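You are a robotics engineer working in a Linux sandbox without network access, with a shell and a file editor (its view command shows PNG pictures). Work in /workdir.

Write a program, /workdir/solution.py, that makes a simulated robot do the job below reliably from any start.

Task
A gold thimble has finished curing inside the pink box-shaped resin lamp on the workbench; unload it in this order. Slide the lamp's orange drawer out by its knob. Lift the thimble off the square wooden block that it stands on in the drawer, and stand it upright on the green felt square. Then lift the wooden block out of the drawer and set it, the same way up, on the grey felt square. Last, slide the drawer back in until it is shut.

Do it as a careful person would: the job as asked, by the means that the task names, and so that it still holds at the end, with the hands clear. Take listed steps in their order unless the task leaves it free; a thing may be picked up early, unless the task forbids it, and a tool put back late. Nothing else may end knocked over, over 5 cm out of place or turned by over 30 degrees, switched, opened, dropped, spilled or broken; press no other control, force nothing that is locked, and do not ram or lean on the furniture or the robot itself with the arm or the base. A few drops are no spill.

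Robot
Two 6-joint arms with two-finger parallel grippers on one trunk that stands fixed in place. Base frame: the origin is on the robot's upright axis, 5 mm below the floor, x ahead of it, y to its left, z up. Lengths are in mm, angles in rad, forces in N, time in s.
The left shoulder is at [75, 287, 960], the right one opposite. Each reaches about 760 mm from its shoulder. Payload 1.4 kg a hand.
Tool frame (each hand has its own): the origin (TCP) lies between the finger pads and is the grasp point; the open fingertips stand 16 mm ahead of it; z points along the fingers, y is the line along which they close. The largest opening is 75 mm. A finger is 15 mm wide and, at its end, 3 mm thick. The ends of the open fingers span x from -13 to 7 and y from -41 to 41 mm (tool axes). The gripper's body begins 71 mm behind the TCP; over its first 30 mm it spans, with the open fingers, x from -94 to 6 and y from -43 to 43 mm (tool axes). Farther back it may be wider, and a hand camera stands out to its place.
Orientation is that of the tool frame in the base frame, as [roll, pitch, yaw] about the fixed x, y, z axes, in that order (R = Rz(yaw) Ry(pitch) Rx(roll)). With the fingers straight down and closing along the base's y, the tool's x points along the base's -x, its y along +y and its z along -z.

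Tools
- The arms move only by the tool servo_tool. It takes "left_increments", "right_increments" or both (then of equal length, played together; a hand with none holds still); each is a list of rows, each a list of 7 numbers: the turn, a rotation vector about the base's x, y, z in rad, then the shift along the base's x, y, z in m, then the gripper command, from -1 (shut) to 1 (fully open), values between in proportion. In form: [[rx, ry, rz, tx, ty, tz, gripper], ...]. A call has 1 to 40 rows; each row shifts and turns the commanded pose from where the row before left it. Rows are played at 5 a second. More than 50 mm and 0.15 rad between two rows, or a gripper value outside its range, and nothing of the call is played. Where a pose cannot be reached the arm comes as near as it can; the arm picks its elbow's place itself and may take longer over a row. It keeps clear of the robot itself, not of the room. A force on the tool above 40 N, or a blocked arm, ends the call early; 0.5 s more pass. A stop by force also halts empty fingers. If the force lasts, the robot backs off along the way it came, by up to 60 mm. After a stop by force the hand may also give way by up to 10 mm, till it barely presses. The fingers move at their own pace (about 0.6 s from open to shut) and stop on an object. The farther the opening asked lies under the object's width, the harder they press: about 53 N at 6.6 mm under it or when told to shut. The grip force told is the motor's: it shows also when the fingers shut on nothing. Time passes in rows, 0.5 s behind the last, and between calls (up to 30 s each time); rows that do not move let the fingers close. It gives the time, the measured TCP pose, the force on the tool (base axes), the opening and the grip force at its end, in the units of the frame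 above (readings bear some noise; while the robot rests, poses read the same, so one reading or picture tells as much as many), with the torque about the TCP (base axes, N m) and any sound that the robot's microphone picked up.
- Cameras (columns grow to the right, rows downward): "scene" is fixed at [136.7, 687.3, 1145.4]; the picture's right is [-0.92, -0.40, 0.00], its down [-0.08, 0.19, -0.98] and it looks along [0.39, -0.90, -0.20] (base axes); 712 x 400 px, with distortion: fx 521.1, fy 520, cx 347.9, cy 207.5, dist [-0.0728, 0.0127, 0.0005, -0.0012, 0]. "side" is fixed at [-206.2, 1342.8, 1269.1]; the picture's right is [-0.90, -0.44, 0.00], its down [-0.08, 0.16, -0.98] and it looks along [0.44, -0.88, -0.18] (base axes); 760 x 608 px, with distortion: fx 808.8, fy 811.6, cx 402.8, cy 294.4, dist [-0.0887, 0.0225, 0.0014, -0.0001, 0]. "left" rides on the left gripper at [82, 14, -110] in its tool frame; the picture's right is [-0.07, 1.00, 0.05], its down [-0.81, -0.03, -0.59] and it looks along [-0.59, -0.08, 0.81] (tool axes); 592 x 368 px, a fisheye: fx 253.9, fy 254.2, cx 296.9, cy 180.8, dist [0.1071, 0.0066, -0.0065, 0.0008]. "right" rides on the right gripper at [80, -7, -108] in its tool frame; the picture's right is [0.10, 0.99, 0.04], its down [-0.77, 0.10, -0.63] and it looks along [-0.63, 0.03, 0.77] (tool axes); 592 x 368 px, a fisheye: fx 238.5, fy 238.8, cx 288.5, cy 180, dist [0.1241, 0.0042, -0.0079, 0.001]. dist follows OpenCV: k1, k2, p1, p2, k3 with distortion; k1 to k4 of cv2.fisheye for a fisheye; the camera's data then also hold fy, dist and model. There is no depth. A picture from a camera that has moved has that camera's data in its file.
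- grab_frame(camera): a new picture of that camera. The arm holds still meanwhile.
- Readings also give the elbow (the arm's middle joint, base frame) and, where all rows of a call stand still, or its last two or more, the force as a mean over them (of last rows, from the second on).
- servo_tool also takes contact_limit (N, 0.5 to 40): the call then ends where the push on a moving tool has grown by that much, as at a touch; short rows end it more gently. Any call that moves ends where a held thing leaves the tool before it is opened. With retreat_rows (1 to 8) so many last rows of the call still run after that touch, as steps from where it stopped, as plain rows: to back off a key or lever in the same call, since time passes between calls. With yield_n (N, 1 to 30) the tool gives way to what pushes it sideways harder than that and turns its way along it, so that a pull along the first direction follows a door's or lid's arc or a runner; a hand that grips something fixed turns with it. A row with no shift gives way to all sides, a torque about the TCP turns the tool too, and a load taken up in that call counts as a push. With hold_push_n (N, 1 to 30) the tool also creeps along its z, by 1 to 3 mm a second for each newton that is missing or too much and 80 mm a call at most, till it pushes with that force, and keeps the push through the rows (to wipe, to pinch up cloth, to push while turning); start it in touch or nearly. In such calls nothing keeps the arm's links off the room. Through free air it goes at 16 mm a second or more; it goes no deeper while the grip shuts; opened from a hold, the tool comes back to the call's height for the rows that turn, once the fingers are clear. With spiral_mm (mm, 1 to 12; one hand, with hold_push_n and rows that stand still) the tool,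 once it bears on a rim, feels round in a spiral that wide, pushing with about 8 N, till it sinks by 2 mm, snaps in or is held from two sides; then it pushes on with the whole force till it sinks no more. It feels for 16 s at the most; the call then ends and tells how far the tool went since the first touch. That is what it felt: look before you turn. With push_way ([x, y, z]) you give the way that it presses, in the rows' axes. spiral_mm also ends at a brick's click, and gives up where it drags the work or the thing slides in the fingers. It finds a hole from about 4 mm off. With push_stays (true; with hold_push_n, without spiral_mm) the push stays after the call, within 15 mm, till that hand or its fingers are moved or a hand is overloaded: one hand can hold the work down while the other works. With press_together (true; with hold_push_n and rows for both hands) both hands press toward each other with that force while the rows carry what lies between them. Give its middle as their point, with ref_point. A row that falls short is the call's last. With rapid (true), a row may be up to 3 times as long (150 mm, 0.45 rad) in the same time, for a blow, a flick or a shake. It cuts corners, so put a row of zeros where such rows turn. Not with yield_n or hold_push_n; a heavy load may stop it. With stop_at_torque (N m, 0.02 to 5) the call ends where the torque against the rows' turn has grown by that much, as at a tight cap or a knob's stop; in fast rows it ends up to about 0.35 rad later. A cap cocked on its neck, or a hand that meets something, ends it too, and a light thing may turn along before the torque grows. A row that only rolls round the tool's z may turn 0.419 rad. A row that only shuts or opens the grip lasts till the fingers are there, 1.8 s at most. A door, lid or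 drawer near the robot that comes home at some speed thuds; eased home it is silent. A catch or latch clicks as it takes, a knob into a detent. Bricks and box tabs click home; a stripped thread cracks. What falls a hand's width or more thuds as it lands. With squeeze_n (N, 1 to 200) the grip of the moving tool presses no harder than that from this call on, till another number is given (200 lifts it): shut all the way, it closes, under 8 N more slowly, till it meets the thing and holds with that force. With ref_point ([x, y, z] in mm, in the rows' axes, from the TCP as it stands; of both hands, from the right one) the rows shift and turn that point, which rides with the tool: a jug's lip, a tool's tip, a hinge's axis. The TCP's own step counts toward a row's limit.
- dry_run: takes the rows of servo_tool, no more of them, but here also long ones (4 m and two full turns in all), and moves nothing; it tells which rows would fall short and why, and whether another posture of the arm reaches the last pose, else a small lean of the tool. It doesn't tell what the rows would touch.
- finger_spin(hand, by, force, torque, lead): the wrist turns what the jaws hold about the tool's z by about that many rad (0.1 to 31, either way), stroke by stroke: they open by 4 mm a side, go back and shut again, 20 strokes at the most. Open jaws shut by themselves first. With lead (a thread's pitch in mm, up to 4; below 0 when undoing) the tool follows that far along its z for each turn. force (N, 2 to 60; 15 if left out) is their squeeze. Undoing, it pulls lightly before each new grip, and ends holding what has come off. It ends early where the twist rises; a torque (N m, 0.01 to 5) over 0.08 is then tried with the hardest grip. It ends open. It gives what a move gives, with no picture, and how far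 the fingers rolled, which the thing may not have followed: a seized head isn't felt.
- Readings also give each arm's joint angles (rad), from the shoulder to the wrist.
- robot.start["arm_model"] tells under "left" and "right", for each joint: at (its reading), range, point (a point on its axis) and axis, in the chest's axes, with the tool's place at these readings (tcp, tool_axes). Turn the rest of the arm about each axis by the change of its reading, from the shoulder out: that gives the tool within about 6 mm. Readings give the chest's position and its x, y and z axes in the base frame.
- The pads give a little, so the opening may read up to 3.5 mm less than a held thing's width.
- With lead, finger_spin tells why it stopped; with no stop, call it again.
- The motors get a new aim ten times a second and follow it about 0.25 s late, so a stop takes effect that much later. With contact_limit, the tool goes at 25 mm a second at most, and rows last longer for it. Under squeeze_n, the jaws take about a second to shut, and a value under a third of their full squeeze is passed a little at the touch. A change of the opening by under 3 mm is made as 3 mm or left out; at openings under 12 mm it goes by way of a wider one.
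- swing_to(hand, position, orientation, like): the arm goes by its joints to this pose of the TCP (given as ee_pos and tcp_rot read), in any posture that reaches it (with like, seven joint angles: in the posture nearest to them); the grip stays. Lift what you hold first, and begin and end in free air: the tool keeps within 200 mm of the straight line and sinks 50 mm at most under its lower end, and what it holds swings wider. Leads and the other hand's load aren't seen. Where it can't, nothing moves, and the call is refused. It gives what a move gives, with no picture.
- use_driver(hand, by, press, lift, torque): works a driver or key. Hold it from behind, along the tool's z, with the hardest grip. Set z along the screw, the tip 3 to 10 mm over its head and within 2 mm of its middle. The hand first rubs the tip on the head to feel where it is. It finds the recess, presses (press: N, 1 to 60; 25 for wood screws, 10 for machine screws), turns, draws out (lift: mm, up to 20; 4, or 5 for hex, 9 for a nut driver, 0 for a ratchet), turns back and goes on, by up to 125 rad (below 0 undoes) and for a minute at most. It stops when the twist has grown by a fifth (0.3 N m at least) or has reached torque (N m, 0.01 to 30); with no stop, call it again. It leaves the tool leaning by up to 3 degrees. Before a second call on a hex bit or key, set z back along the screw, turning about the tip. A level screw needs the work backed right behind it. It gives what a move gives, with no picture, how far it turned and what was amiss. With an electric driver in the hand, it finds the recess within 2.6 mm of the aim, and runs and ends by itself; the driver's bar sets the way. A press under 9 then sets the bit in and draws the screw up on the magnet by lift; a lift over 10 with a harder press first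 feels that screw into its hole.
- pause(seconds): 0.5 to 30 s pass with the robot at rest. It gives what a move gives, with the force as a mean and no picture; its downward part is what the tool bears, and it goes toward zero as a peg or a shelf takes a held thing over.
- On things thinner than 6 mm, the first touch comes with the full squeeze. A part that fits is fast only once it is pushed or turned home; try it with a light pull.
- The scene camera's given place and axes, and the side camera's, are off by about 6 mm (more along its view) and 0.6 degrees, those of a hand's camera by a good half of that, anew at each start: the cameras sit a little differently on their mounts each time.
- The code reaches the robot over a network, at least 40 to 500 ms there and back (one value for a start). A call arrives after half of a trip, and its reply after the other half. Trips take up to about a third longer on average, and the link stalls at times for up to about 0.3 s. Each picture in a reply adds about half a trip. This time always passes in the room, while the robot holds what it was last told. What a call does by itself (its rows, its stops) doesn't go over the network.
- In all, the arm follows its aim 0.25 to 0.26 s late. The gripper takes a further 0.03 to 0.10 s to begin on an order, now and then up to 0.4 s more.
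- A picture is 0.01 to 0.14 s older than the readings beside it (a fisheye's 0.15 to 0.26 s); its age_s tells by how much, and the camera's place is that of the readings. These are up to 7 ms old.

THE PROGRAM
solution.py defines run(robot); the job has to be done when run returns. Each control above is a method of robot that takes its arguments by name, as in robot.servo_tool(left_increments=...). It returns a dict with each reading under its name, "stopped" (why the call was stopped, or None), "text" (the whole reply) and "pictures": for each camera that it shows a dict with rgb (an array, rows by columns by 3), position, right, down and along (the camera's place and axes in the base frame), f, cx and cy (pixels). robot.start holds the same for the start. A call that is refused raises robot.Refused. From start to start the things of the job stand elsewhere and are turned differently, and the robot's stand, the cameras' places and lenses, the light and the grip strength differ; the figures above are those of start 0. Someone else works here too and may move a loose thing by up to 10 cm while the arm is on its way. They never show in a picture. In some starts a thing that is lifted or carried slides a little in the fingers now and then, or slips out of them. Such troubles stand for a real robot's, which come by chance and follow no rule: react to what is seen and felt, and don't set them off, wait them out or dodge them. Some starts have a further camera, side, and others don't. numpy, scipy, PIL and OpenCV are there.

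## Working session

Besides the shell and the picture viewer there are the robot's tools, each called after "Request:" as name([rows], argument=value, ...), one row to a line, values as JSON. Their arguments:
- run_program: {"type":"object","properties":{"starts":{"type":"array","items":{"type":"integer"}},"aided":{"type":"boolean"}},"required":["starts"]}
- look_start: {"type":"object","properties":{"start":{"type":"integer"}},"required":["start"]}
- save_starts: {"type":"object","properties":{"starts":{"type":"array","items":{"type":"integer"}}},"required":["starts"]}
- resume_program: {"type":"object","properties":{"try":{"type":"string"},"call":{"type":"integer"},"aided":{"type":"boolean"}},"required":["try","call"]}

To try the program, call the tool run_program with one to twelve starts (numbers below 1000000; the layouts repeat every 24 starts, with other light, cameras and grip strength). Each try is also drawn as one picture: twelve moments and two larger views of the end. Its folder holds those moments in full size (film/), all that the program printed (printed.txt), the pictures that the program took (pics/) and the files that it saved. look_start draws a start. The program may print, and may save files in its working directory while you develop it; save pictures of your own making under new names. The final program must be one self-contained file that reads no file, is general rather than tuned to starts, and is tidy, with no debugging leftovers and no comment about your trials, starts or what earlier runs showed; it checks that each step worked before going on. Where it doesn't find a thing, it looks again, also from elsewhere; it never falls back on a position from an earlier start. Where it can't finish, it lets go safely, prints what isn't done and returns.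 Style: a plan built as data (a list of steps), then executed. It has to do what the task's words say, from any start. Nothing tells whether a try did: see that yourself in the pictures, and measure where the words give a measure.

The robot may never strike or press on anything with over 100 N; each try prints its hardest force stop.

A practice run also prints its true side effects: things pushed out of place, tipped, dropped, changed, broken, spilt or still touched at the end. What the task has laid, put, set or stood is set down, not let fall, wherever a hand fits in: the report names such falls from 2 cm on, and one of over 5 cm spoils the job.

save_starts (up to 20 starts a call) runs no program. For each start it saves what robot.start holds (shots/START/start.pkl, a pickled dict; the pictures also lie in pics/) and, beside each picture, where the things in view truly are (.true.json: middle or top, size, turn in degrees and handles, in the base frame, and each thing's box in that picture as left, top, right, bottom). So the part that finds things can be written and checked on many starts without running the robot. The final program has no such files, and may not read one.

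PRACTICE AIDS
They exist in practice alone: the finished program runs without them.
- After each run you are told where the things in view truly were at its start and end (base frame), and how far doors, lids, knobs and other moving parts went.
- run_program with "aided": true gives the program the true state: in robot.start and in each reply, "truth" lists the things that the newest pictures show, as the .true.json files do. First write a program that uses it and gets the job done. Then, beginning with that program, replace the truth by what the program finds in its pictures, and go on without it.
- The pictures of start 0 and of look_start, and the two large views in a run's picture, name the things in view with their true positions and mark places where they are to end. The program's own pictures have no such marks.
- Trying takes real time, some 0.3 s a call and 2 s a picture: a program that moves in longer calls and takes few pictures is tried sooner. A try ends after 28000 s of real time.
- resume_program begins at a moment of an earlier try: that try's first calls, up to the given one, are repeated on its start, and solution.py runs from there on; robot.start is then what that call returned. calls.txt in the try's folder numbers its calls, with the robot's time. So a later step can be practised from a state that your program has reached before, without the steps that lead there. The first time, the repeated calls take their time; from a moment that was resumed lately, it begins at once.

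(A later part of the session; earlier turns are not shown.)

```bash
cd /workdir && cat src/30_arm.py src/40_scene.py; python -m pyflakes solution.py 2>&1 | head; grep -nE "open\(|truth|pickle|imwrite|\.save\(" solution.py
```

```text
# ---------------------------------------------------------------- arms

FRICTION_LAG = np.array([4, 3, 2, 6, 6, 3]) * 1e-3      # rad by which a moving joint trails its command
LAG_BY_REACH = np.array([0, 16, 10, 0, 0, 0]) * 1e-6    # more of that for each mm that the arm reaches out
STIFFNESS = np.array([80, 80, 80, 10, 10, 10]) * 1e3    # N mm per rad
MOST_LEAD = 0.68                                        # rad, over all joints, by which a command may press
STRAIGHTEST_ELBOW = 0.38                                # rad
AMPLE_TRAVEL, LEAST_TRAVEL = 0.14, 0.04                 # rad left to each joint
WIDE_OPEN = 75


class Chain:
    """Kinematics of one arm."""

    def __init__(self, model, chest):
        self.used = [i for i, (low, high) in enumerate(model["range"]) if high > low]
        self.rest, self.limits = np.array(model["at"])[self.used], np.array(model["range"])[self.used].T
        self.points = chest @ np.array(model["point"])[self.used]
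        self.axes = unit(np.array(model["axis"])[self.used]) @ chest.axes.T
        self.tool = chest @ Pose(model["tcp"], Rotation.from_matrix(np.array(model["tool_axes"]).T).as_matrix())

    def links(self, joints):
        """The tool's pose, and each joint's place and axis."""
        link, points, axes = Pose(), [], []
        for point, axis, angle in zip(self.points, self.axes, joints - self.rest):
            points.append(link @ point)
            axes.append(link.axes @ axis)
            spin = turn(axis * angle)
            link = link @ Pose(point - spin @ point, spin)
        return link @ self.tool, np.array(points), np.array(axes)

    def pose(self, joints):
        return self.links(joints)[0]

    def solve(self, goal, joints=(0, 0.8, 1.2, 0.5, 1.57, 0)):
        """Joint angles that come nearest to a pose, and whether they reach it."""
        for _ in range(25):
            tool, points, axes = self.links(joints)
            miss = np.r_[goal.position - tool.position, 200 * turn_between(tool.axes, goal.axes)]
            if np.linalg.norm(miss) < 0.05:
                break
            slopes = np.c_[np.cross(axes, tool.position - points), 200 * axes]
            change = slopes @ np.linalg.solve(slopes.T @ slopes + 25 * np.eye(6), miss)
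            joints = np.clip(joints + change * min(1, 0.4 / abs(change).max()), *self.limits)
        return joints, np.linalg.norm(miss) < 0.5


class Arm:
    """One arm as its motors read it. Its command leads the soft joints by their friction and load."""

    def __init__(self, robot, name, readings):
        self.robot, self.name, self.readings = robot, name, readings
        self.side = 1 if name == "left" else -1
        chest = Pose(readings["chest position"], np.array(readings["chest axes"], float).T)
        self.chain = Chain(readings["arm_model"][name], chest)
        self.shoulder = self.chain.points[0]
        self.command, self.asked_opening, self.resting_joints = self.pose(), WIDE_OPEN, None
        self.camera_place = self.pose().inverse() @ readings["pictures"][name]["position"]
        self.camera_aim = self.pose().axes.T @ readings["pictures"][name]["along"]

    def read(self, what):
        return np.array(self.readings[f"{self.name}_{what}"], float)

    def pose(self):
        return Pose(self.read("ee_pos"), Rotation.from_euler("xyz", self.read("tcp_rot")).as_matrix())

    def joints(self):
        return self.chain.solve(self.pose(), self.read("joint angles")[self.chain.used])[0]

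    def play(self, commands, stride=40, **options):
        """Lead the command through these poses."""
        poses = path([self.command] + list(commands), stride)
        grip = 2 * self.asked_opening / WIDE_OPEN - 1
        rows = [np.r_[turn_between(a.axes, b.axes), (b.position - a.position) / 1000, grip].tolist()
                for a, b in zip(poses, poses[1:])]
        for first in range(0, len(rows), 40):
            reply = self.robot.servo_tool(**{f"{self.name}_increments": rows[first:first + 40]}, **options)
            self.readings.update(reply)
            if reply["stopped"]:
                self.command = self.pose()
                raise Failed(reply["stopped"])
        self.command = poses[-1]

    def move(self, goals, stride):
        """Go through free air, in straight lines at `stride` mm a row, to where the joints read these angles."""
        joints, commands = self.joints(), []
        lag = self.chain.solve(self.command, joints)[0] - joints
        for goal in goals:
            line = path([self.chain.pose(joints), self.chain.pose(goal)], stride)
            for pose, blend in zip(line[1:], np.linspace(joints, goal, len(line))[1:]):
                onward = self.chain.solve(Pose(pose.position, self.chain.pose(blend).axes), blend)[0]
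                most = FRICTION_LAG + LAG_BY_REACH * np.linalg.norm((pose.position - self.shoulder)[:2])
                lag, joints = np.clip(lag + 2.5 * (onward - joints), -most, most), onward
                commands.append(self.chain.pose(joints + lag))
        self.resting_joints = None
        self.play(commands)
        if np.linalg.norm(self.pose().position - self.command.position) > 50:
            self.command = self.pose()
            raise Failed(f"the {self.name} hand has stopped short")

    def trim(self, joints):
        """Correct the reckoned command if a move through free air has ended far from these joint angles."""
        goal, pose = self.chain.pose(joints), self.pose()
        shift, spin = pose.position - goal.position, turn_between(goal.axes, pose.axes)
        if np.linalg.norm(shift) > 5 or np.linalg.norm(spin) > 1.5 * DEG:
            self.command = Pose(self.command.position + shift, turn(spin) @ self.command.axes)

    def press(self, force):
        """Let the fingertips, where they rest, bear on something with this force."""
        if self.resting_joints is None:
            self.resting_joints = self.joints()
        tool, points, axes = self.chain.links(self.resting_joints)
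        lead = np.cross(axes, tool @ FINGERTIP - points) @ force / STIFFNESS
        strained = self.resting_joints + lead / max(1, abs(lead).sum() / MOST_LEAD)
        present = self.chain.solve(self.command, self.resting_joints)[0]
        count = int(abs(strained - present).sum() / 0.07) + 2
        self.play(map(self.chain.pose, np.linspace(present, strained, count)[1:]))

    def grip(self, opening, **options):
        self.asked_opening = min(opening, WIDE_OPEN)
        self.play([self.command] * 5, **options)


# ---------------------------------------------------------------- where things are

PIXEL = 1 / 250    # rad
SUPPORTS = [("block", BLOCK), ("drawer", TRAY), ("green felt", PATCH), ("grey felt", PATCH), ("bench", BENCH)]
# Scores of a thing's outline: that call for a closer look, and that three views together have to reach.
GLIMPSED, FOUND = {"thimble": 0.375, "block": 0.225}, {"thimble": 0.5, "block": 0.33}
BLOCK_IN_PLACE = 0.3       # score at which the block counts as seen where it is expected
UPRIGHT_IN_DOUBT = 0.03    # score by which a thimble has to look more like lying than like standing
THIMBLE_POSTURES = [np.eye(3)] + [turn(Z * yaw * DEG) @ turn(Y * LYING_TILT * DEG) for yaw in range(0, 360, 20)]


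class Belief:
    """A Gaussian over named groups of numbers (mm and degrees)."""

    def __init__(self, slots, mean, spread):
        self.slots, self.mean, self.spread = slots, mean, spread

    @classmethod
    def of(cls, deviations):
        ends = np.cumsum([len(values) for values in deviations.values()])
        slots = dict(zip(deviations, np.split(np.arange(ends[-1]), ends[:-1])))
        return cls(slots, np.zeros(ends[-1]), np.diag(np.concatenate(list(deviations.values())) ** 2.0))

    def __getitem__(self, name):
        return self.mean[self.slots[name]]

    def deviations(self, name):
        return np.sqrt(np.diag(self.spread)[self.slots[name]])

    def at(self, mean):
        return Belief(self.slots, mean, self.spread)

    def reset(self, name, values, deviations):
        """This belief with one group set anew."""
        slot, mean, spread = self.slots[name], self.mean.copy(), self.spread.copy()
        spread[slot] = spread[:, slot] = 0
        mean[slot], spread[slot, slot] = values, np.square(deviations)
        return Belief(self.slots, mean, spread)

    def loosened(self, name, deviations):
        """This belief with one group less certain."""
        slot, spread = self.slots[name], self.spread.copy()
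        spread[slot, slot] += np.square(deviations)
        return Belief(self.slots, self.mean, spread)


def edge_misses(shape, points, slopes, outline):
    """Pair outline points with a shape's edges: their offsets and distances in pixels, and the offsets' slopes."""
    first, second = shape.edges(points)
    rays, outward = outline[:, 0], outline[:, 1]
    normals = np.cross(points[first], points[second])
    lengths = np.linalg.norm(normals, axis=1) + 1e-9
    normals /= lengths[:, None]
    offsets = rays @ normals.T
    beyond = np.maximum(rays @ np.cross(unit(points[first]), normals).T,
                        rays @ np.cross(normals, unit(points[second])).T).clip(0)
    gaps, skew = np.hypot(offsets, beyond) / PIXEL, 1 - outward @ normals.T
    edge = (gaps + 60 * (skew - 0.15).clip(0)).argmin(1)
    pairs = np.arange(len(rays)), edge
    rows = (np.einsum("spc,pc->ps", slopes[:, first[edge]], np.cross(points[second[edge]], rays))
            + np.einsum("spc,pc->ps", slopes[:, second[edge]], np.cross(rays, points[first[edge]])))
    return offsets[pairs] / PIXEL, gaps[pairs], rows / lengths[edge, None] / PIXEL


def fit(prior, groups, shape, seen, outline):
    """Kalman update that lays a shape on an outline. `seen` gives its points in the camera's axes for a belief.

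    Returns the new belief, how many outline points agree with it, and how surprising it is.
    """
    free = np.concatenate([prior.slots[name] for name in groups])
    firmness = np.linalg.inv(prior.spread[np.ix_(free, free)])
    carry = prior.spread[:, free] @ firmness
    change = np.zeros(len(free))
    for tolerances in ((30, 20), (12, 8, 5), (4, 3, 2), (1.5, 1.5, 1.5)):
        base, mean = change, prior.mean + carry @ change
        points = seen(prior.at(mean))
        slopes = np.array([(seen(prior.at(mean + 0.01 * nudge)) - points) / 0.01 for nudge in np.eye(len(mean))[free]])
        for tolerance in tolerances:
            offsets, gaps, rows = edge_misses(shape, points + np.tensordot(change - base, slopes, 1), slopes, outline)
            weights = 1 / (1 + (gaps / tolerance) ** 2) ** 2 / (tolerance * max(1.5, len(outline) / 50))
            total = firmness + rows.T @ (rows * weights[:, None])
            change = change - np.linalg.solve(total, firmness @ change + rows.T @ (weights * offsets))
    spread = prior.spread + carry @ (np.linalg.inv(total) - prior.spread[np.ix_(free, free)]) @ carry.T
    belief = Belief(prior.slots, prior.mean + carry @ change, (spread + spread.T) / 2)
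    return belief, int((gaps < 1.3).sum()), change @ firmness @ change


class Scene:
    """Where the things are, and how far each hand and its camera are off their readings."""

    PLAY = [0.12, 0.12, 0.12, 0.25, 0.35, 0.35]
    ANYWHERE = [150, 150, 40]

    def __init__(self, robot, arms):
        self.robot, self.arms = robot, arms
        deviations = {"bench": [40], "lamp": self.ANYWHERE, "slide": [1], "green felt": self.ANYWHERE,
                      "grey felt": self.ANYWHERE, "block": [2, 2, 0.5, 0.1, 0.1, 2],
                      "thimble": [6, 6, 0.5, 0.1, 0.1, 0.1], "thimble size": [6, 6]}
        for name in arms:
            deviations.update({f"{name} joints": [1, 2.5, 2.5, 2.5, 2.5, 3.5], f"{name} sag": [1, 1, 1],
                               f"{name} play": self.PLAY, f"{name} mount": [3, 2.5, 3, 0.35, 0.35, 0.35]})
        self.belief = Belief.of(deviations)
        self.belief.mean[self.belief.slots["bench"]] = robot.start["chest position"][2] - 100
        self.carrier = {"thimble": "drawer", "block": "drawer"}
        self.seat = {"thimble": Pose(NEST + Z * BLOCK[1][2]), "block": Pose(NEST)}
        self.found, self.lost = set(), set()
        self.looked_from = {name: arm.joints() for name, arm in arms.items()}

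    @property
    def slide(self):
        return self.belief["slide"][0]

    def joint_error(self, arm, joints, belief):
        points = arm.chain.links(joints)[1]
        levers = np.linalg.norm((points[5] - points[1:4])[:, :2], axis=1) / 300
        sag = np.r_[0, belief[f"{arm.name} sag"] * levers, 0, 0]
        return (belief[f"{arm.name} joints"] + belief[f"{arm.name} play"] + sag) * DEG

    def joints_for(self, arm, goal):
        """What the joints have to read for the hand to be truly at a pose, and how much travel they have to spare."""
        true, reached = arm.chain.solve(goal)
        joints = true - self.joint_error(arm, true - self.joint_error(arm, true, self.belief), self.belief)
        spare = np.minimum(joints - arm.chain.limits[0], arm.chain.limits[1] - joints).min()
        return joints, min(spare, joints[2] - STRAIGHTEST_ELBOW) if reached else 0

    def pose(self, name, belief=None, joints=None):
        """The frame of a thing or a hand."""
        belief = belief or self.belief
        if name in self.arms:
            arm = self.arms[name]
            joints = arm.joints() if joints is None else joints
            return arm.chain.pose(joints + self.joint_error(arm, joints, belief))
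        if name == "bench":
            return Pose(Z * belief["bench"])
        if name == "drawer":
            return self.pose("lamp", belief) @ Pose(-X * belief["slide"])
        values = belief[name]
        if name in self.carrier:
            seat, carrier = self.seat[name], self.pose(self.carrier[name], belief, joints)
            return carrier @ Pose(seat.position + values[:3], turn(values[3:] * DEG) @ seat.axes)
        return Pose(np.r_[values[:2], belief["bench"]], turn(Z * values[2] * DEG))

    def relative(self, name, frame):
        return self.pose(frame).inverse() @ self.pose(name)

    def groups(self, name):
        """The groups of the belief that the frame of a thing or a hand hangs on."""
        if name in self.arms:
            return [f"{name} {part}" for part in ("joints", "sag", "play", "mount")]
        if name in self.carrier:
            return [name, "thimble size"] + self.groups(self.carrier[name])
        return ["bench", "lamp", "slide"] if name == "drawer" else ["bench", name]

    def put(self, name, carrier, pose, deviations):
        """From now on the thing rides, at this pose, with a hand or the drawer, or rests on the bench."""
        self.carrier[name], self.seat[name] = carrier, self.pose(carrier).inverse() @ pose
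        self.belief = self.belief.reset(name, 0, deviations)

    def loosen(self, name, deviations):
        self.belief = self.belief.loosened(name, deviations)

    def landing(self, name, origin, ray, height, overhang=0):
        """Where a ray meets the middle of a thing that rests on something, and what carries the thing there."""
        for support, (low, high) in SUPPORTS:
            frame = self.pose(support)
            spot = origin + ray * (frame.position[2] + high[2] + height - origin[2]) / min(ray[2], -1e-3)
            local = (frame.inverse() @ spot)[:2]
            if support != name and (local + overhang > low[:2]).all() and (local - overhang < high[:2]).all():
                break
        return spot, "drawer" if "drawer" in (support, self.carrier.get(support)) else "bench"

    def look(self, arm):
        """Take a picture with a hand's camera and learn from it."""
        view = View(self, arm, Picture(self.robot.grab_frame(camera=arm.name)["pictures"][arm.name], arm.pose()))
        self.belief = self.belief.reset(f"{arm.name} play", 0, self.PLAY)
        self.loosen(f"{arm.name} joints", 0.3 * np.sqrt(abs(view.joints - self.looked_from[arm.name])))
        self.looked_from[arm.name] = view.joints
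        for name in ("lamp", "green felt", "grey felt"):
            self.loosen(name, [0.7, 0.7, 0.2])
        for name, carrier in self.carrier.items():
            self.loosen(name, [1.5, 0.3, 1.5, 1, 3, 1] if carrier in self.arms else [0.5, 0.5, 0, 0, 0, 0.5])
        self.loosen("slide", 0.5)
        view.learn()
        self.found |= view.sighted
        return view


class View:
    """One picture's evidence about the scene."""

    def __init__(self, scene, arm, picture):
        self.scene, self.arm, self.picture, self.joints = scene, arm, picture, arm.joints()
        self.sighted = set()
        self.drawer = None    # its frame in the camera's axes, which ties this view to others

    def mount(self, belief):
        error, mount = belief[f"{self.arm.name} mount"], self.picture.mount
        return Pose(mount.position + error[:3], turn(error[3:] * DEG) @ mount.axes)

    def camera(self, belief):
        return self.scene.pose(self.arm.name, belief, self.joints) @ self.mount(belief)

    def seen(self, name, belief, points=None, pose=None):
        """Points of a thing in the camera's axes."""
        points = SHAPES[name].points if points is None else points
        if name == "thimble":
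            points = points * (1 + belief["thimble size"][[0, 0, 1]] / 100)
        return self.camera(belief).inverse() @ (pose or self.scene.pose(name, belief, self.joints)) @ points

    def around(self, name, margin):
        """Mask of the picture within a margin (mm) of where a thing should be."""
        points = SHAPES[name].points
        box = corners(points.min(0) - margin, points.max(0) + margin)
        return self.picture.covered(self.seen(name, self.scene.belief, box))

    def match(self, name, outline, prior=None, least=20, share=0.5):
        """Take an outline for this thing if it fits, and learn from it."""
        if len(outline) < least:
            return False
        groups = dict.fromkeys(self.scene.groups(self.arm.name) + self.scene.groups(name))
        belief, agreeing, surprise = fit(prior or self.scene.belief, groups, SHAPES[name],
                                         lambda belief: self.seen(name, belief), outline)
        good = agreeing >= max(least, share * len(outline)) and surprise < 45
        if good:
            self.scene.belief = belief
            self.sighted.add(name)
        return good

    def spot(self, outline, height):
        """Where an outline's middle is if it is at this height over the bench; None if that is out of the work area."""
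        camera = self.camera(self.scene.belief)
        ray = camera.axes @ outline[:, 0].sum(0)
        if ray[2] < 0:
            spot = camera.position + ray * (self.scene.belief["bench"][0] + height - camera.position[2]) / ray[2]
            if 250 < spot[0] < 850 and abs(spot[1]) < 480:
                return spot
        return None

    def locate(self, name, group, outlines, height, share):
        """Find a thing that stands on the bench: where it was, or else wherever it is now."""
        scene, outlines = self.scene, list(outlines)
        if name in scene.found and any(self.match(name, outline) for outline in outlines):
            return True
        for outline in outlines:
            spot = self.spot(outline, height)
            if spot is not None:
                start = scene.belief[group] + np.r_[(spot - scene.pose(name).position)[:2], 0]
                prior = scene.belief.reset(group, start, scene.ANYWHERE).loosened("slide", 10 * (name == "drawer"))
                if self.match(name, outline, prior, 26, share):
                    return True
        return False

    def learn_mount(self):
        """Correct the camera's place on the hand by the outline of the empty fingers."""
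        opening = self.arm.read("grip_width")
        if opening < 30 or self.arm.asked_opening < 30:
            return
        shape, scene = fingers(opening), self.scene
        points = self.mount(scene.belief).inverse() @ shape.points
        near = grown(np.any([self.picture.covered(half) for half in np.split(points, 2)], 0), 14)
        outline = self.picture.outline(self.picture.dark, ~near, holes=True)
        if len(outline) > 60:
            belief, agreeing, surprise = fit(scene.belief, [f"{self.arm.name} mount"], shape,
                                             lambda belief: self.mount(belief).inverse() @ shape.points, outline)
            if agreeing > 90 and surprise < 45:
                scene.belief = belief

    def thimble_guesses(self, near, radius):
        """For each posture, how well the thimble's outline shows round a gold patch near a place, and its pose.

        At the edge of a support, the outline's size tells whether the thimble is on it or behind it.
        """
        scene, picture, camera = self.scene, self.picture, self.camera(self.scene.belief)

        def posed(pixel, level, axes):
            ray = camera.axes @ picture.rays(pixel)[0]
            middle = camera.position + ray * (level - camera.position[2]) / min(ray[2], -1e-3)
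            return Pose(middle - 9.5 * axes[:, 2], axes)

        def guess(pixel, level, axes):
            score, shift = picture.best_rim(self.seen("thimble", scene.belief, pose=posed(pixel, level, axes)))
            pose = posed(pixel + shift, level, axes)
            return score + UPRIGHT_IN_DOUBT * (not lying(pose)), pose

        patches = [[(0, None)] * len(THIMBLE_POSTURES)]
        for region in regions(closed(picture.gold, 3), 40):
            pixel = np.argwhere(region).mean(0)[::-1].copy()
            ray = camera.axes @ picture.rays(pixel)[0]
            landings = [scene.landing("thimble", camera.position, ray, 9.5, overhang)[0] for overhang in (-6, 12)]
            for level in {round(spot[2], 1) for spot in landings}:
                upright = posed(pixel, level, np.eye(3))
                if np.linalg.norm(upright.position - near) < 4 * radius:
                    cover = picture.covered(self.seen("thimble", scene.belief, pose=upright))
                    if (cover & region).sum() > 0.25 * (cover | region).sum():
                        patches.append([guess(pixel, level, axes) for axes in THIMBLE_POSTURES])
        return max(patches, key=lambda guesses: max(score for score, _ in guesses))

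    def block_scores(self, positions, axes):
        to_camera = self.drawer @ self.scene.pose("drawer").inverse()
        return self.picture.block_scores(to_camera @ positions, to_camera.axes @ axes)

    def block_guess(self, pose, deviations, count, others=()):
        """How well the block's edges show at best near a pose, in this view and any others, and its pose there."""
        to_lamp, random = self.scene.pose("lamp").inverse(), np.random.default_rng(0)
        changes = random.normal(size=(count, 6)) * deviations
        for step in (4, 2.5, 1.5, 0.8, 0.4, 0):
            positions = pose.position + changes[:, :3]
            axes = Rotation.from_rotvec(changes[:, 3:] * DEG).as_matrix() @ pose.axes
            scores = np.mean([view.block_scores(positions, axes) for view in (self, *others)], 0)
            scores *= (to_lamp @ positions)[:, 0] < HOUSING[0][0]
            best = np.argsort(0.004 * ((changes / deviations) ** 2).sum(1) - scores)[:40]
            guess = scores[best[0]], Pose(positions[best[0]], axes[best[0]])
            changes = changes[best].repeat(20, 0) + random.normal(size=(800, 6)) * np.minimum(step, deviations / 2)
        return guess

    def guesses(self, name, near, radius, others=()):
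        """(Score, pose) for each posture, upright first, that a thing may have within about this radius of a place."""
        if name == "thimble":
            return self.thimble_guesses(near, radius)
        foot = Pose(self.scene.landing(name, near, -Z, 1)[0])
        return [self.block_guess(foot, np.array([radius, radius, min(radius / 15, 4), 2, 2, 90]), 400 * radius, others)]

    def shows_upright(self, name):
        """Whether a thing is seen where it should be, and looks upright."""
        scores = [score for score, _ in self.guesses(name, self.scene.pose(name).position, 8)]
        return name in self.sighted and np.argmax(scores) == 0

    def learn_block(self, hidden):
        deviations = np.hypot(self.scene.belief.deviations("block"), [2, 2, 1, 0.3, 0.3, 1])
        score, pose = self.block_guess(self.scene.pose("block"), deviations, 800)
        if score > BLOCK_IN_PLACE:
            region = self.picture.covered(self.seen("block", self.scene.belief, pose=pose))
            self.match("block", self.picture.outline(region, hidden), least=12)

    def learn(self):
        scene, picture = self.scene, self.picture
        self.learn_mount()
        self.locate("drawer", "lamp", picture.drawers(), KNOB[2], share=0.65)
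        for name in ("green felt", "grey felt"):
            self.locate(name, name, picture.felts(name, self.around("block", 3)), PATCH[1][2], share=0.78)
        if "drawer" in self.sighted | scene.found:
            any(self.match("lamp", outline, least=12) for outline in picture.displays(self.around("lamp", 40)))
        hidden = picture.dark | grown(picture.orange, 3)
        in_the_open = ["bench"] + ["drawer"] * bool(scene.slide > 60)
        if scene.carrier["thimble"] in in_the_open + [self.arm.name] and "thimble" not in scene.lost:
            near = self.around("thimble", 8)
            for region in regions(picture.gold & near, 40, 1):
                self.match("thimble", picture.outline(region, hidden | ~near, channels=[2]), least=12)
        self.drawer = self.camera(scene.belief).inverse() @ scene.pose("drawer")
        if scene.carrier["block"] in in_the_open and "block" not in scene.lost:
            self.learn_block(hidden | self.around("thimble", 2))


def likeliest(guesses):
    return max(guesses, key=lambda guess: guess[0])


def common_block(views, near):
    """The one guess at the block that suits all these views best; in a single view other boxes look like it."""
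    places = [near] + [likeliest(view.guesses("block", near, 50))[1].position for view in views]
    return likeliest(views[0].guesses("block", place, 15, views[1:])[0] for place in places)
python3.13: No module named pyflakes
```

Request:
run_program(starts=[12000,12001,12003,12004,12006,12007,12008,12010,12011,12013,12014,12015])

```text
start 12000: the program ran to its end; ended at 203 s after 152 calls; force stops 0; side effects: none; picture: runs/050_start12000/film.png
truly, at the start (base frame, mm): resin lamp tray middle [729.0, 17.0, 884.0], slid to 0.0 (shut 0.0, open 105.0); thimble middle [735.0, 17.0, 913.0], turned -92.0 degrees; felt patch middle [470.0, -148.0, 868.0], turned 136.0 degrees; printing block middle [735.0, 17.0, 890.0], turned -92.0 degrees; felt patch middle [552.0, 174.0, 868.0], turned -103.0 degrees; resin pendant middle [443.0, 44.0, 869.0], turned -127.0 degrees; resin pendant middle [445.0, -23.0, 869.0], turned -45.0 degrees; felt flower middle [465.0, 241.0, 868.0], turned -93.0 degrees; tape cassette middle [523.0, -343.0, 873.0], turned -36.0 degrees; chipboard tag middle [443.0, -412.0, 867.0], turned -92.0 degrees; wooden tag middle [472.0, 395.0, 868.0], turned -134.0 degrees
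truly, at the end (base frame, mm): resin lamp tray middle [730.0, 18.0, 884.0], slid to 0.0 (shut 0.0, open 105.0); thimble middle [469.0, -149.0, 882.0], turned -101.0 degrees; felt patch middle [471.0, -148.0, 868.0], turned 136.0 degrees; printing block middle [554.0, 175.0, 883.0], turned -105.0 degrees; felt patch middle [552.0, 174.0, 868.0], turned -103.0 degrees; felt flower middle [465.0, 241.0, 868.0], turned -93.0 degrees; tape cassette middle [523.0, -343.0, 873.0], turned -36.0 degrees; wooden tag middle [472.0, 395.0, 868.0], turned -134.0 degrees; chipboard tag middle [443.0, -412.0, 867.0], turned -92.0 degrees; resin pendant middle [443.0, 44.0, 869.0], turned -127.0 degrees; resin pendant middle [445.0, -23.0, 869.0], turned -45.0 degrees; rubber stamp middle [591.0, -376.0, 900.0], turned -115.0 degrees; glue gun dock power switch middle [670.0, 209.0, 890.0], turned to -10.0 degrees (shut -10.0, open 10.0); label printer print key middle [687.0, -237.0, 917.0], slid to -0.0 (shut 0.0, open 3.0); label printer text key middle [689.0, -167.0, 917.0], slid to -0.0 (shut 0.0, open 3.0); glue gun trigger middle [722.0, 237.0, 965.0], slid to -0.0 (shut 0.0, open 9.0)
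truly, parts that move: resin lamp tray slides from 0 (shut) to 105 (open) mm: 0 at the start, 0 to 101.4 on the way, 0 at the end; glue gun dock power switch turns from -10 (shut) to 10 (open) degrees: -10 at the start, -10 to -10 on the way, -10 at the end; glue gun trigger slides from 0 (shut) to 9 (open) mm: -0 at the start, -0 to -0 on the way, -0 at the end; label printer print key slides from 0 (shut) to 3 (open) mm: -0 at the start, -0 to -0 on the way, -0 at the end; label printer text key slides from 0 (shut) to 3 (open) mm: -0 at the start, -0 to -0 on the way, -0 at the end; resin lamp start key slides from 0 (shut) to 3 (open) mm: -0 at the start, -0 to -0 on the way, -0 at the end; embosser crank turns from 0 (shut) to 1080 (open) degrees: 0 at the start, 0 to 0 on the way, 0 at the end
Done: find the lamp and the felts
Done: slide the drawer out
Done: stand the thimble on the green felt
Done: move the thimble inward if it is at its felt's edge
Done: set the block on the grey felt
Done: move the block inward if it is at its felt's edge
Done: slide the drawer shut
Done: see that the thimble still stands on its felt
Done: see that the block is still on its felt
Done: see that the block is the same way up

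start 12001: the program ran to its end; ended at 248 s after 151 calls; force stops 0; side effects: none; picture: runs/050_start12001/film.png
truly, at the start (base frame, mm): resin lamp tray middle [666.0, 16.0, 878.0], slid to 0.0 (shut 0.0, open 105.0); thimble middle [672.0, 16.0, 908.0], turned -85.0 degrees; felt patch middle [455.0, -229.0, 862.0], turned -167.0 degrees; printing block middle [672.0, 16.0, 884.0], turned -85.0 degrees; felt patch middle [424.0, 137.0, 862.0], turned 164.0 degrees; felt flower middle [370.0, 205.0, 862.0], turned -88.0 degrees; resin pendant middle [388.0, -54.0, 863.0], turned -68.0 degrees; resin pendant middle [402.0, 18.0, 863.0], turned -103.0 degrees; wooden tag middle [426.0, 284.0, 862.0], turned -141.0 degrees; tape cassette middle [490.0, -343.0, 867.0], turned -54.0 degrees; glue gun dock power switch middle [585.0, 200.0, 884.0], turned to -10.0 degrees (shut -10.0, open 10.0); chipboard tag middle [422.0, -433.0, 861.0], turned -96.0 degrees; glue gun trigger middle [633.0, 234.0, 959.0], slid to -0.0 (shut 0.0, open 9.0); label printer text key middle [648.0, -171.0, 911.0], slid to -0.0 (shut 0.0, open 3.0); glue gun dock middle [628.0, 233.0, 879.0], turned -85.0 degrees; glue gun middle [658.0, 236.0, 948.0], turned -85.0 degrees
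truly, at the end (base frame, mm): resin lamp tray middle [667.0, 17.0, 878.0], slid to 0.0 (shut 0.0, open 105.0); thimble middle [458.0, -228.0, 876.0], turned -106.0 degrees; felt patch middle [455.0, -227.0, 862.0], turned -167.0 degrees; printing block middle [423.0, 139.0, 877.0], turned -116.0 degrees; felt patch middle [424.0, 137.0, 862.0], turned 164.0 degrees; felt flower middle [370.0, 205.0, 862.0], turned -88.0 degrees; wooden tag middle [426.0, 284.0, 862.0], turned -141.0 degrees; tape cassette middle [490.0, -343.0, 867.0], turned -54.0 degrees; resin pendant middle [388.0, -54.0, 863.0], turned -68.0 degrees; glue gun dock power switch middle [585.0, 200.0, 884.0], turned to -10.0 degrees (shut -10.0, open 10.0); glue gun trigger middle [633.0, 234.0, 959.0], slid to -0.0 (shut 0.0, open 9.0); chipboard tag middle [422.0, -433.0, 861.0], turned -96.0 degrees; resin pendant middle [402.0, 18.0, 863.0], turned -103.0 degrees; glue gun middle [658.0, 236.0, 948.0], turned -85.0 degrees; rubber stamp middle [527.0, -439.0, 894.0], turned -108.0 degrees; glue gun dock middle [628.0, 233.0, 879.0], turned -85.0 degrees
truly, parts that move: resin lamp tray slides from 0 (shut) to 105 (open) mm: 0 at the start, 0 to 100.5 on the way, 0 at the end; glue gun dock power switch turns from -10 (shut) to 10 (open) degrees: -10 at the start, -10 to -10 on the way, -10 at the end; glue gun trigger slides from 0 (shut) to 9 (open) mm: -0 at the start, -0 to -0 on the way, -0 at the end; label printer text key slides from 0 (shut) to 3 (open) mm: -0 at the start, -0 to -0 on the way, -0 at the end; label printer print key slides from 0 (shut) to 3 (open) mm: -0 at the start, -0 to -0 on the way, -0 at the end; resin lamp start key slides from 0 (shut) to 3 (open) mm: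 -0 at the start, -0 to -0 on the way, -0 at the end; embosser crank turns from 0 (shut) to 1080 (open) degrees: 0 at the start, 0 to 0 on the way, 0 at the end; embosser roller turns from 0 (shut) to 360 (open) degrees: 0 at the start, 0 to 0 on the way, 0 at the end
Done: find the lamp and the felts
Done: slide the drawer out
Done: stand the thimble on the green felt
Done: move the thimble inward if it is at its felt's edge
Done: set the block on the grey felt
Done: move the block inward if it is at its felt's edge
Done: slide the drawer shut
Done: see that the thimble still stands on its felt
Done: see that the block is still on its felt
Done: see that the block is the same way up

start 12003: the program ran to its end; ended at 200 s after 151 calls; force stops 0; side effects: none; picture: runs/050_start12003/film.png
truly, at the start (base frame, mm): resin lamp tray middle [701.0, -37.0, 881.0], slid to 0.0 (shut 0.0, open 105.0); felt patch middle [412.0, -173.0, 865.0], turned 43.0 degrees; printing block middle [706.0, -37.0, 887.0], turned -89.0 degrees; felt patch middle [502.0, 70.0, 865.0], turned 30.0 degrees; resin pendant middle [436.0, -85.0, 866.0], turned -89.0 degrees; felt flower middle [421.0, 168.0, 865.0], turned -90.0 degrees; resin pendant middle [416.0, -18.0, 866.0], turned -76.0 degrees; wooden tag middle [438.0, 241.0, 865.0], turned -92.0 degrees; tape cassette middle [513.0, -321.0, 870.0], turned -72.0 degrees; glue gun dock power switch middle [632.0, 152.0, 887.0], turned to -10.0 degrees (shut -10.0, open 10.0); label printer text key middle [669.0, -223.0, 914.0], slid to -0.0 (shut 0.0, open 3.0); chipboard tag middle [489.0, -495.0, 864.0], turned -87.0 degrees; label printer print key middle [671.0, -293.0, 914.0], slid to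 -0.0 (shut 0.0, open 3.0); resin lamp start key middle [697.0, -87.0, 954.0], slid to -0.0 (shut 0.0, open 3.0); glue gun trigger middle [682.0, 183.0, 962.0], slid to -0.0 (shut 0.0, open 9.0)
truly, at the end (base frame, mm): resin lamp tray middle [703.0, -36.0, 881.0], slid to 0.0 (shut 0.0, open 105.0); thimble middle [412.0, -173.0, 878.0], turned -95.0 degrees; felt patch middle [412.0, -174.0, 865.0], turned 43.0 degrees; printing block middle [502.0, 71.0, 880.0], turned -52.0 degrees; felt patch middle [502.0, 70.0, 865.0], turned 30.0 degrees; wooden tag middle [438.0, 241.0, 865.0], turned -92.0 degrees; felt flower middle [421.0, 168.0, 865.0], turned -90.0 degrees; tape cassette middle [513.0, -321.0, 870.0], turned -72.0 degrees; resin pendant middle [436.0, -85.0, 866.0], turned -89.0 degrees; resin pendant middle [416.0, -18.0, 866.0], turned -76.0 degrees; glue gun dock power switch middle [632.0, 152.0, 887.0], turned to -10.0 degrees (shut -10.0, open 10.0); glue gun trigger middle [682.0, 183.0, 962.0], slid to -0.0 (shut 0.0, open 9.0); label printer text key middle [669.0, -223.0, 914.0], slid to -0.0 (shut 0.0, open 3.0); label printer print key middle [671.0, -293.0, 914.0], slid to -0.0 (shut 0.0, open 3.0); chipboard tag middle [489.0, -495.0, 864.0], turned -87.0 degrees; glue gun middle [707.0, 183.0, 951.0], turned -89.0 degrees
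truly, parts that move: resin lamp tray slides from 0 (shut) to 105 (open) mm: 0 at the start, 0 to 101.7 on the way, 0 at the end; glue gun dock power switch turns from -10 (shut) to 10 (open) degrees: -10 at the start, -10 to -10 on the way, -10 at the end; label printer text key slides from 0 (shut) to 3 (open) mm: -0 at the start, -0 to -0 on the way, -0 at the end; label printer print key slides from 0 (shut) to 3 (open) mm: -0 at the start, -0 to -0 on the way, -0 at the end; resin lamp start key slides from 0 (shut) to 3 (open) mm: -0 at the start, -0 to -0 on the way, -0 at the end; glue gun trigger slides from 0 (shut) to 9 (open) mm: -0 at the start, -0 to -0 on the way, -0 at the end; embosser crank turns from 0 (shut) to 1080 (open) degrees: 0 at the start, 0 to 0 on the way, 0 at the end; embosser roller turns from 0 (shut) to 360 (open) degrees: 0 at the start, 0 to 0 on the way, 0 at the end
Done: find the lamp and the felts
Done: slide the drawer out
Done: stand the thimble on the green felt
Done: move the thimble inward if it is at its felt's edge
Done: set the block on the grey felt
Done: move the block inward if it is at its felt's edge
Done: slide the drawer shut
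Done: see that the thimble still stands on its felt
Done: see that the block is still on its felt
Done: see that the block is the same way up

start 12004: the program ran to its end; ended at 235 s after 156 calls; force stops 0; side effects: none; picture: runs/050_start12004/film.png
truly, at the start (base frame, mm): resin lamp tray middle [692.0, -113.0, 876.0], slid to 0.0 (shut 0.0, open 105.0); felt patch middle [446.0, -286.0, 860.0], turned 74.0 degrees; printing block middle [698.0, -113.0, 882.0], turned -96.0 degrees; felt patch middle [536.0, 5.0, 860.0], turned -12.0 degrees; resin pendant middle [405.0, -127.0, 860.0], turned -72.0 degrees; resin pendant middle [414.0, -58.0, 860.0], turned -124.0 degrees; felt flower middle [436.0, 127.0, 859.0], turned -92.0 degrees; tape cassette middle [436.0, -430.0, 865.0], turned -106.0 degrees; wooden tag middle [444.0, 252.0, 859.0], turned -66.0 degrees; chipboard tag middle [410.0, -510.0, 858.0], turned -100.0 degrees; label printer text key middle [638.0, -293.0, 908.0], slid to -0.0 (shut 0.0, open 3.0); label printer print key middle [631.0, -363.0, 909.0], slid to -0.0 (shut 0.0, open 3.0); resin lamp start key middle [682.0, -162.0, 948.0], slid to -0.0 (shut 0.0, open 3.0); rubber stamp middle [501.0, -544.0, 892.0], turned -69.0 degrees; label printer middle [672.0, -332.0, 883.0], turned -96.0 degrees; glue gun dock power switch middle [648.0, 83.0, 881.0], turned to -10.0 degrees (shut -10.0, open 10.0)
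truly, at the end (base frame, mm): resin lamp tray middle [692.0, -112.0, 876.0], slid to 0.0 (shut 0.0, open 105.0); thimble middle [448.0, -286.0, 874.0], turned -112.0 degrees; felt patch middle [446.0, -286.0, 860.0], turned 74.0 degrees; printing block middle [532.0, 8.0, 875.0], turned -102.0 degrees; felt patch middle [536.0, 5.0, 860.0], turned -12.0 degrees; wooden tag middle [444.0, 252.0, 859.0], turned -66.0 degrees; resin pendant middle [405.0, -127.0, 860.0], turned -72.0 degrees; felt flower middle [436.0, 127.0, 859.0], turned -92.0 degrees; resin pendant middle [414.0, -58.0, 860.0], turned -124.0 degrees; tape cassette middle [436.0, -430.0, 865.0], turned -106.0 degrees; label printer text key middle [638.0, -293.0, 908.0], slid to -0.0 (shut 0.0, open 3.0); label printer print key middle [631.0, -363.0, 909.0], slid to -0.0 (shut 0.0, open 3.0); resin lamp start key middle [683.0, -162.0, 949.0], slid to -0.0 (shut 0.0, open 3.0); leather patch middle [482.0, 493.0, 859.0], turned -96.0 degrees; chipboard tag middle [410.0, -510.0, 858.0], turned -100.0 degrees; embosser crank middle [616.0, 469.0, 915.0], turned to 0.0 degrees (shut 0.0, open 1080.0)
truly, parts that move: resin lamp tray slides from 0 (shut) to 105 (open) mm: 0 at the start, 0 to 100.3 on the way, 0 at the end; label printer text key slides from 0 (shut) to 3 (open) mm: -0 at the start, -0 to -0 on the way, -0 at the end; label printer print key slides from 0 (shut) to 3 (open) mm: -0 at the start, -0 to -0 on the way, -0 at the end; resin lamp start key slides from 0 (shut) to 3 (open) mm: -0 at the start, -0 to -0 on the way, -0 at the end; glue gun dock power switch turns from -10 (shut) to 10 (open) degrees: -10 at the start, -10 to -10 on the way, -10 at the end; embosser crank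 turns from 0 (shut) to 1080 (open) degrees: 0 at the start, 0 to 0 on the way, 0 at the end; glue gun trigger slides from 0 (shut) to 9 (open) mm: -0 at the start, -0 to -0 on the way, -0 at the end
Done: find the lamp and the felts
Done: slide the drawer out
Done: stand the thimble on the green felt
Done: move the thimble inward if it is at its felt's edge
Done: set the block on the grey felt
Done: move the block inward if it is at its felt's edge
Done: slide the drawer shut
Done: see that the thimble still stands on its felt
Done: see that the block is still on its felt
Done: see that the block is the same way up

start 12006: the program ran to its end; ended at 208 s after 148 calls; force stops 0; side effects: none; picture: runs/050_start12006/film.png
truly, at the start (base frame, mm): resin lamp tray middle [706.0, 33.0, 869.0], slid to 0.0 (shut 0.0, open 105.0); thimble middle [711.0, 33.0, 899.0], turned -87.0 degrees; felt patch middle [431.0, -229.0, 853.0], turned -12.0 degrees; printing block middle [711.0, 33.0, 875.0], turned -87.0 degrees; felt patch middle [522.0, 219.0, 853.0], turned -90.0 degrees; felt flower middle [409.0, 246.0, 853.0], turned -83.0 degrees; resin pendant middle [419.0, 41.0, 854.0], turned -94.0 degrees; resin pendant middle [423.0, -29.0, 854.0], turned -76.0 degrees; wooden tag middle [394.0, 387.0, 853.0], turned -140.0 degrees; glue gun dock power switch middle [631.0, 219.0, 875.0], turned to -10.0 degrees (shut -10.0, open 10.0); chipboard tag middle [499.0, -408.0, 852.0], turned -120.0 degrees; tape cassette middle [600.0, -305.0, 858.0], turned -105.0 degrees; glue gun trigger middle [679.0, 252.0, 950.0], slid to -0.0 (shut 0.0, open 9.0); label printer text key middle [681.0, -154.0, 902.0], slid to -0.0 (shut 0.0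, open 3.0); label printer print key middle [685.0, -224.0, 902.0], slid to -0.0 (shut 0.0, open 3.0); glue gun dock middle [674.0, 251.0, 870.0], turned -87.0 degrees
truly, at the end (base frame, mm): resin lamp tray middle [706.0, 33.0, 869.0], slid to 0.0 (shut 0.0, open 105.0); thimble middle [433.0, -228.0, 867.0], turned -108.0 degrees; felt patch middle [431.0, -229.0, 853.0], turned -12.0 degrees; printing block middle [519.0, 220.0, 868.0], turned -101.0 degrees; felt patch middle [522.0, 219.0, 853.0], turned -90.0 degrees; felt flower middle [409.0, 246.0, 853.0], turned -83.0 degrees; wooden tag middle [394.0, 387.0, 853.0], turned -140.0 degrees; resin pendant middle [419.0, 41.0, 854.0], turned -94.0 degrees; resin pendant middle [423.0, -29.0, 854.0], turned -76.0 degrees; chipboard tag middle [499.0, -408.0, 852.0], turned -120.0 degrees; glue gun dock power switch middle [631.0, 219.0, 875.0], turned to -10.0 degrees (shut -10.0, open 10.0); tape cassette middle [600.0, -305.0, 858.0], turned -105.0 degrees; glue gun trigger middle [679.0, 252.0, 950.0], slid to -0.0 (shut 0.0, open 9.0); rubber stamp middle [572.0, -436.0, 885.0], turned -102.0 degrees; glue gun middle [704.0, 253.0, 939.0], turned -87.0 degrees; label printer print key middle [685.0, -224.0, 902.0], slid to -0.0 (shut 0.0, open 3.0)
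truly, parts that move: resin lamp tray slides from 0 (shut) to 105 (open) mm: 0 at the start, 0 to 102.6 on the way, 0 at the end; glue gun dock power switch turns from -10 (shut) to 10 (open) degrees: -10 at the start, -10 to -10 on the way, -10 at the end; glue gun trigger slides from 0 (shut) to 9 (open) mm: -0 at the start, -0 to -0 on the way, -0 at the end; label printer text key slides from 0 (shut) to 3 (open) mm: -0 at the start, -0 to -0 on the way, -0 at the end; label printer print key slides from 0 (shut) to 3 (open) mm: -0 at the start, -0 to -0 on the way, -0 at the end; resin lamp start key slides from 0 (shut) to 3 (open) mm: -0 at the start, -0 to -0 on the way, -0 at the end; embosser crank turns from 0 (shut) to 1080 (open) degrees: 0 at the start, 0 to 0 on the way, 0 at the end; embosser roller turns from 0 (shut) to 360 (open) degrees: 0 at the start, 0 to 0 on the way, 0 at the end
Done: find the lamp and the felts
Done: slide the drawer out
Done: stand the thimble on the green felt
Done: move the thimble inward if it is at its felt's edge
Done: set the block on the grey felt
Done: move the block inward if it is at its felt's edge
Done: slide the drawer shut
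Done: see that the thimble still stands on its felt
Done: see that the block is still on its felt
Done: see that the block is the same way up

start 12007: the program ran to its end; ended at 194 s after 150 calls; force stops 0; side effects: none; picture: runs/050_start12007/film.png
truly, at the start (base frame, mm): resin lamp tray middle [724.0, 45.0, 873.0], slid to 0.0 (shut 0.0, open 105.0); felt patch middle [451.0, -162.0, 857.0], turned -108.0 degrees; printing block middle [730.0, 45.0, 879.0], turned -89.0 degrees; felt patch middle [508.0, 184.0, 857.0], turned 177.0 degrees; resin pendant middle [447.0, 65.0, 857.0], turned -125.0 degrees; felt flower middle [443.0, 260.0, 856.0], turned -88.0 degrees; wooden tag middle [429.0, 304.0, 856.0], turned -83.0 degrees; resin pendant middle [460.0, -3.0, 857.0], turned -137.0 degrees; chipboard tag middle [463.0, -413.0, 855.0], turned -100.0 degrees; glue gun dock power switch middle [657.0, 234.0, 878.0], turned to -10.0 degrees (shut -10.0, open 10.0); tape cassette middle [587.0, -283.0, 862.0], turned -115.0 degrees; glue gun trigger middle [707.0, 264.0, 953.0], slid to -0.0 (shut 0.0, open 9.0)
truly, at the end (base frame, mm): resin lamp tray middle [724.0, 45.0, 873.0], slid to 0.3 (shut 0.0, open 105.0); thimble middle [450.0, -162.0, 871.0], turned -100.0 degrees; felt patch middle [451.0, -162.0, 857.0], turned -108.0 degrees; printing block middle [511.0, 186.0, 871.0], turned -103.0 degrees; felt patch middle [508.0, 184.0, 857.0], turned 177.0 degrees; felt flower middle [443.0, 260.0, 856.0], turned -88.0 degrees; wooden tag middle [429.0, 304.0, 856.0], turned -83.0 degrees; resin pendant middle [447.0, 65.0, 857.0], turned -125.0 degrees; chipboard tag middle [463.0, -413.0, 855.0], turned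 -100.0 degrees; tape cassette middle [587.0, -283.0, 862.0], turned -115.0 degrees; resin pendant middle [460.0, -3.0, 857.0], turned -137.0 degrees; rubber stamp middle [573.0, -428.0, 889.0], turned -141.0 degrees; glue gun dock power switch middle [657.0, 234.0, 878.0], turned to -10.0 degrees (shut -10.0, open 10.0); label printer print key middle [693.0, -211.0, 905.0], slid to -0.0 (shut 0.0, open 3.0); glue gun trigger middle [707.0, 264.0, 953.0], slid to -0.0 (shut 0.0, open 9.0); label printer text key middle [692.0, -141.0, 905.0], slid to -0.0 (shut 0.0, open 3.0)
truly, parts that move: resin lamp tray slides from 0 (shut) to 105 (open) mm: 0 at the start, 0 to 105 on the way, 0.3 at the end; glue gun dock power switch turns from -10 (shut) to 10 (open) degrees: -10 at the start, -10 to -10 on the way, -10 at the end; glue gun trigger slides from 0 (shut) to 9 (open) mm: -0 at the start, -0 to -0 on the way, -0 at the end; resin lamp start key slides from 0 (shut) to 3 (open) mm: -0 at the start, -0 to -0 on the way, -0 at the end; label printer print key slides from 0 (shut) to 3 (open) mm: -0 at the start, -0 to -0 on the way, -0 at the end; label printer text key slides from 0 (shut) to 3 (open) mm: -0 at the start, -0 to -0 on the way, -0 at the end; embosser crank turns from 0 (shut) to 1080 (open) degrees: 0 at the start, 0 to 0 on the way, 0 at the end
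Done: find the lamp and the felts
Done: slide the drawer out
Done: stand the thimble on the green felt
Done: move the thimble inward if it is at its felt's edge
Done: set the block on the grey felt
Done: move the block inward if it is at its felt's edge
Done: slide the drawer shut
Done: see that the thimble still stands on its felt
Done: see that the block is still on its felt
Done: see that the block is the same way up

start 12008: the program ran to its end; ended at 246 s after 153 calls; force stops 0; side effects: none; picture: runs/050_start12008/film.png
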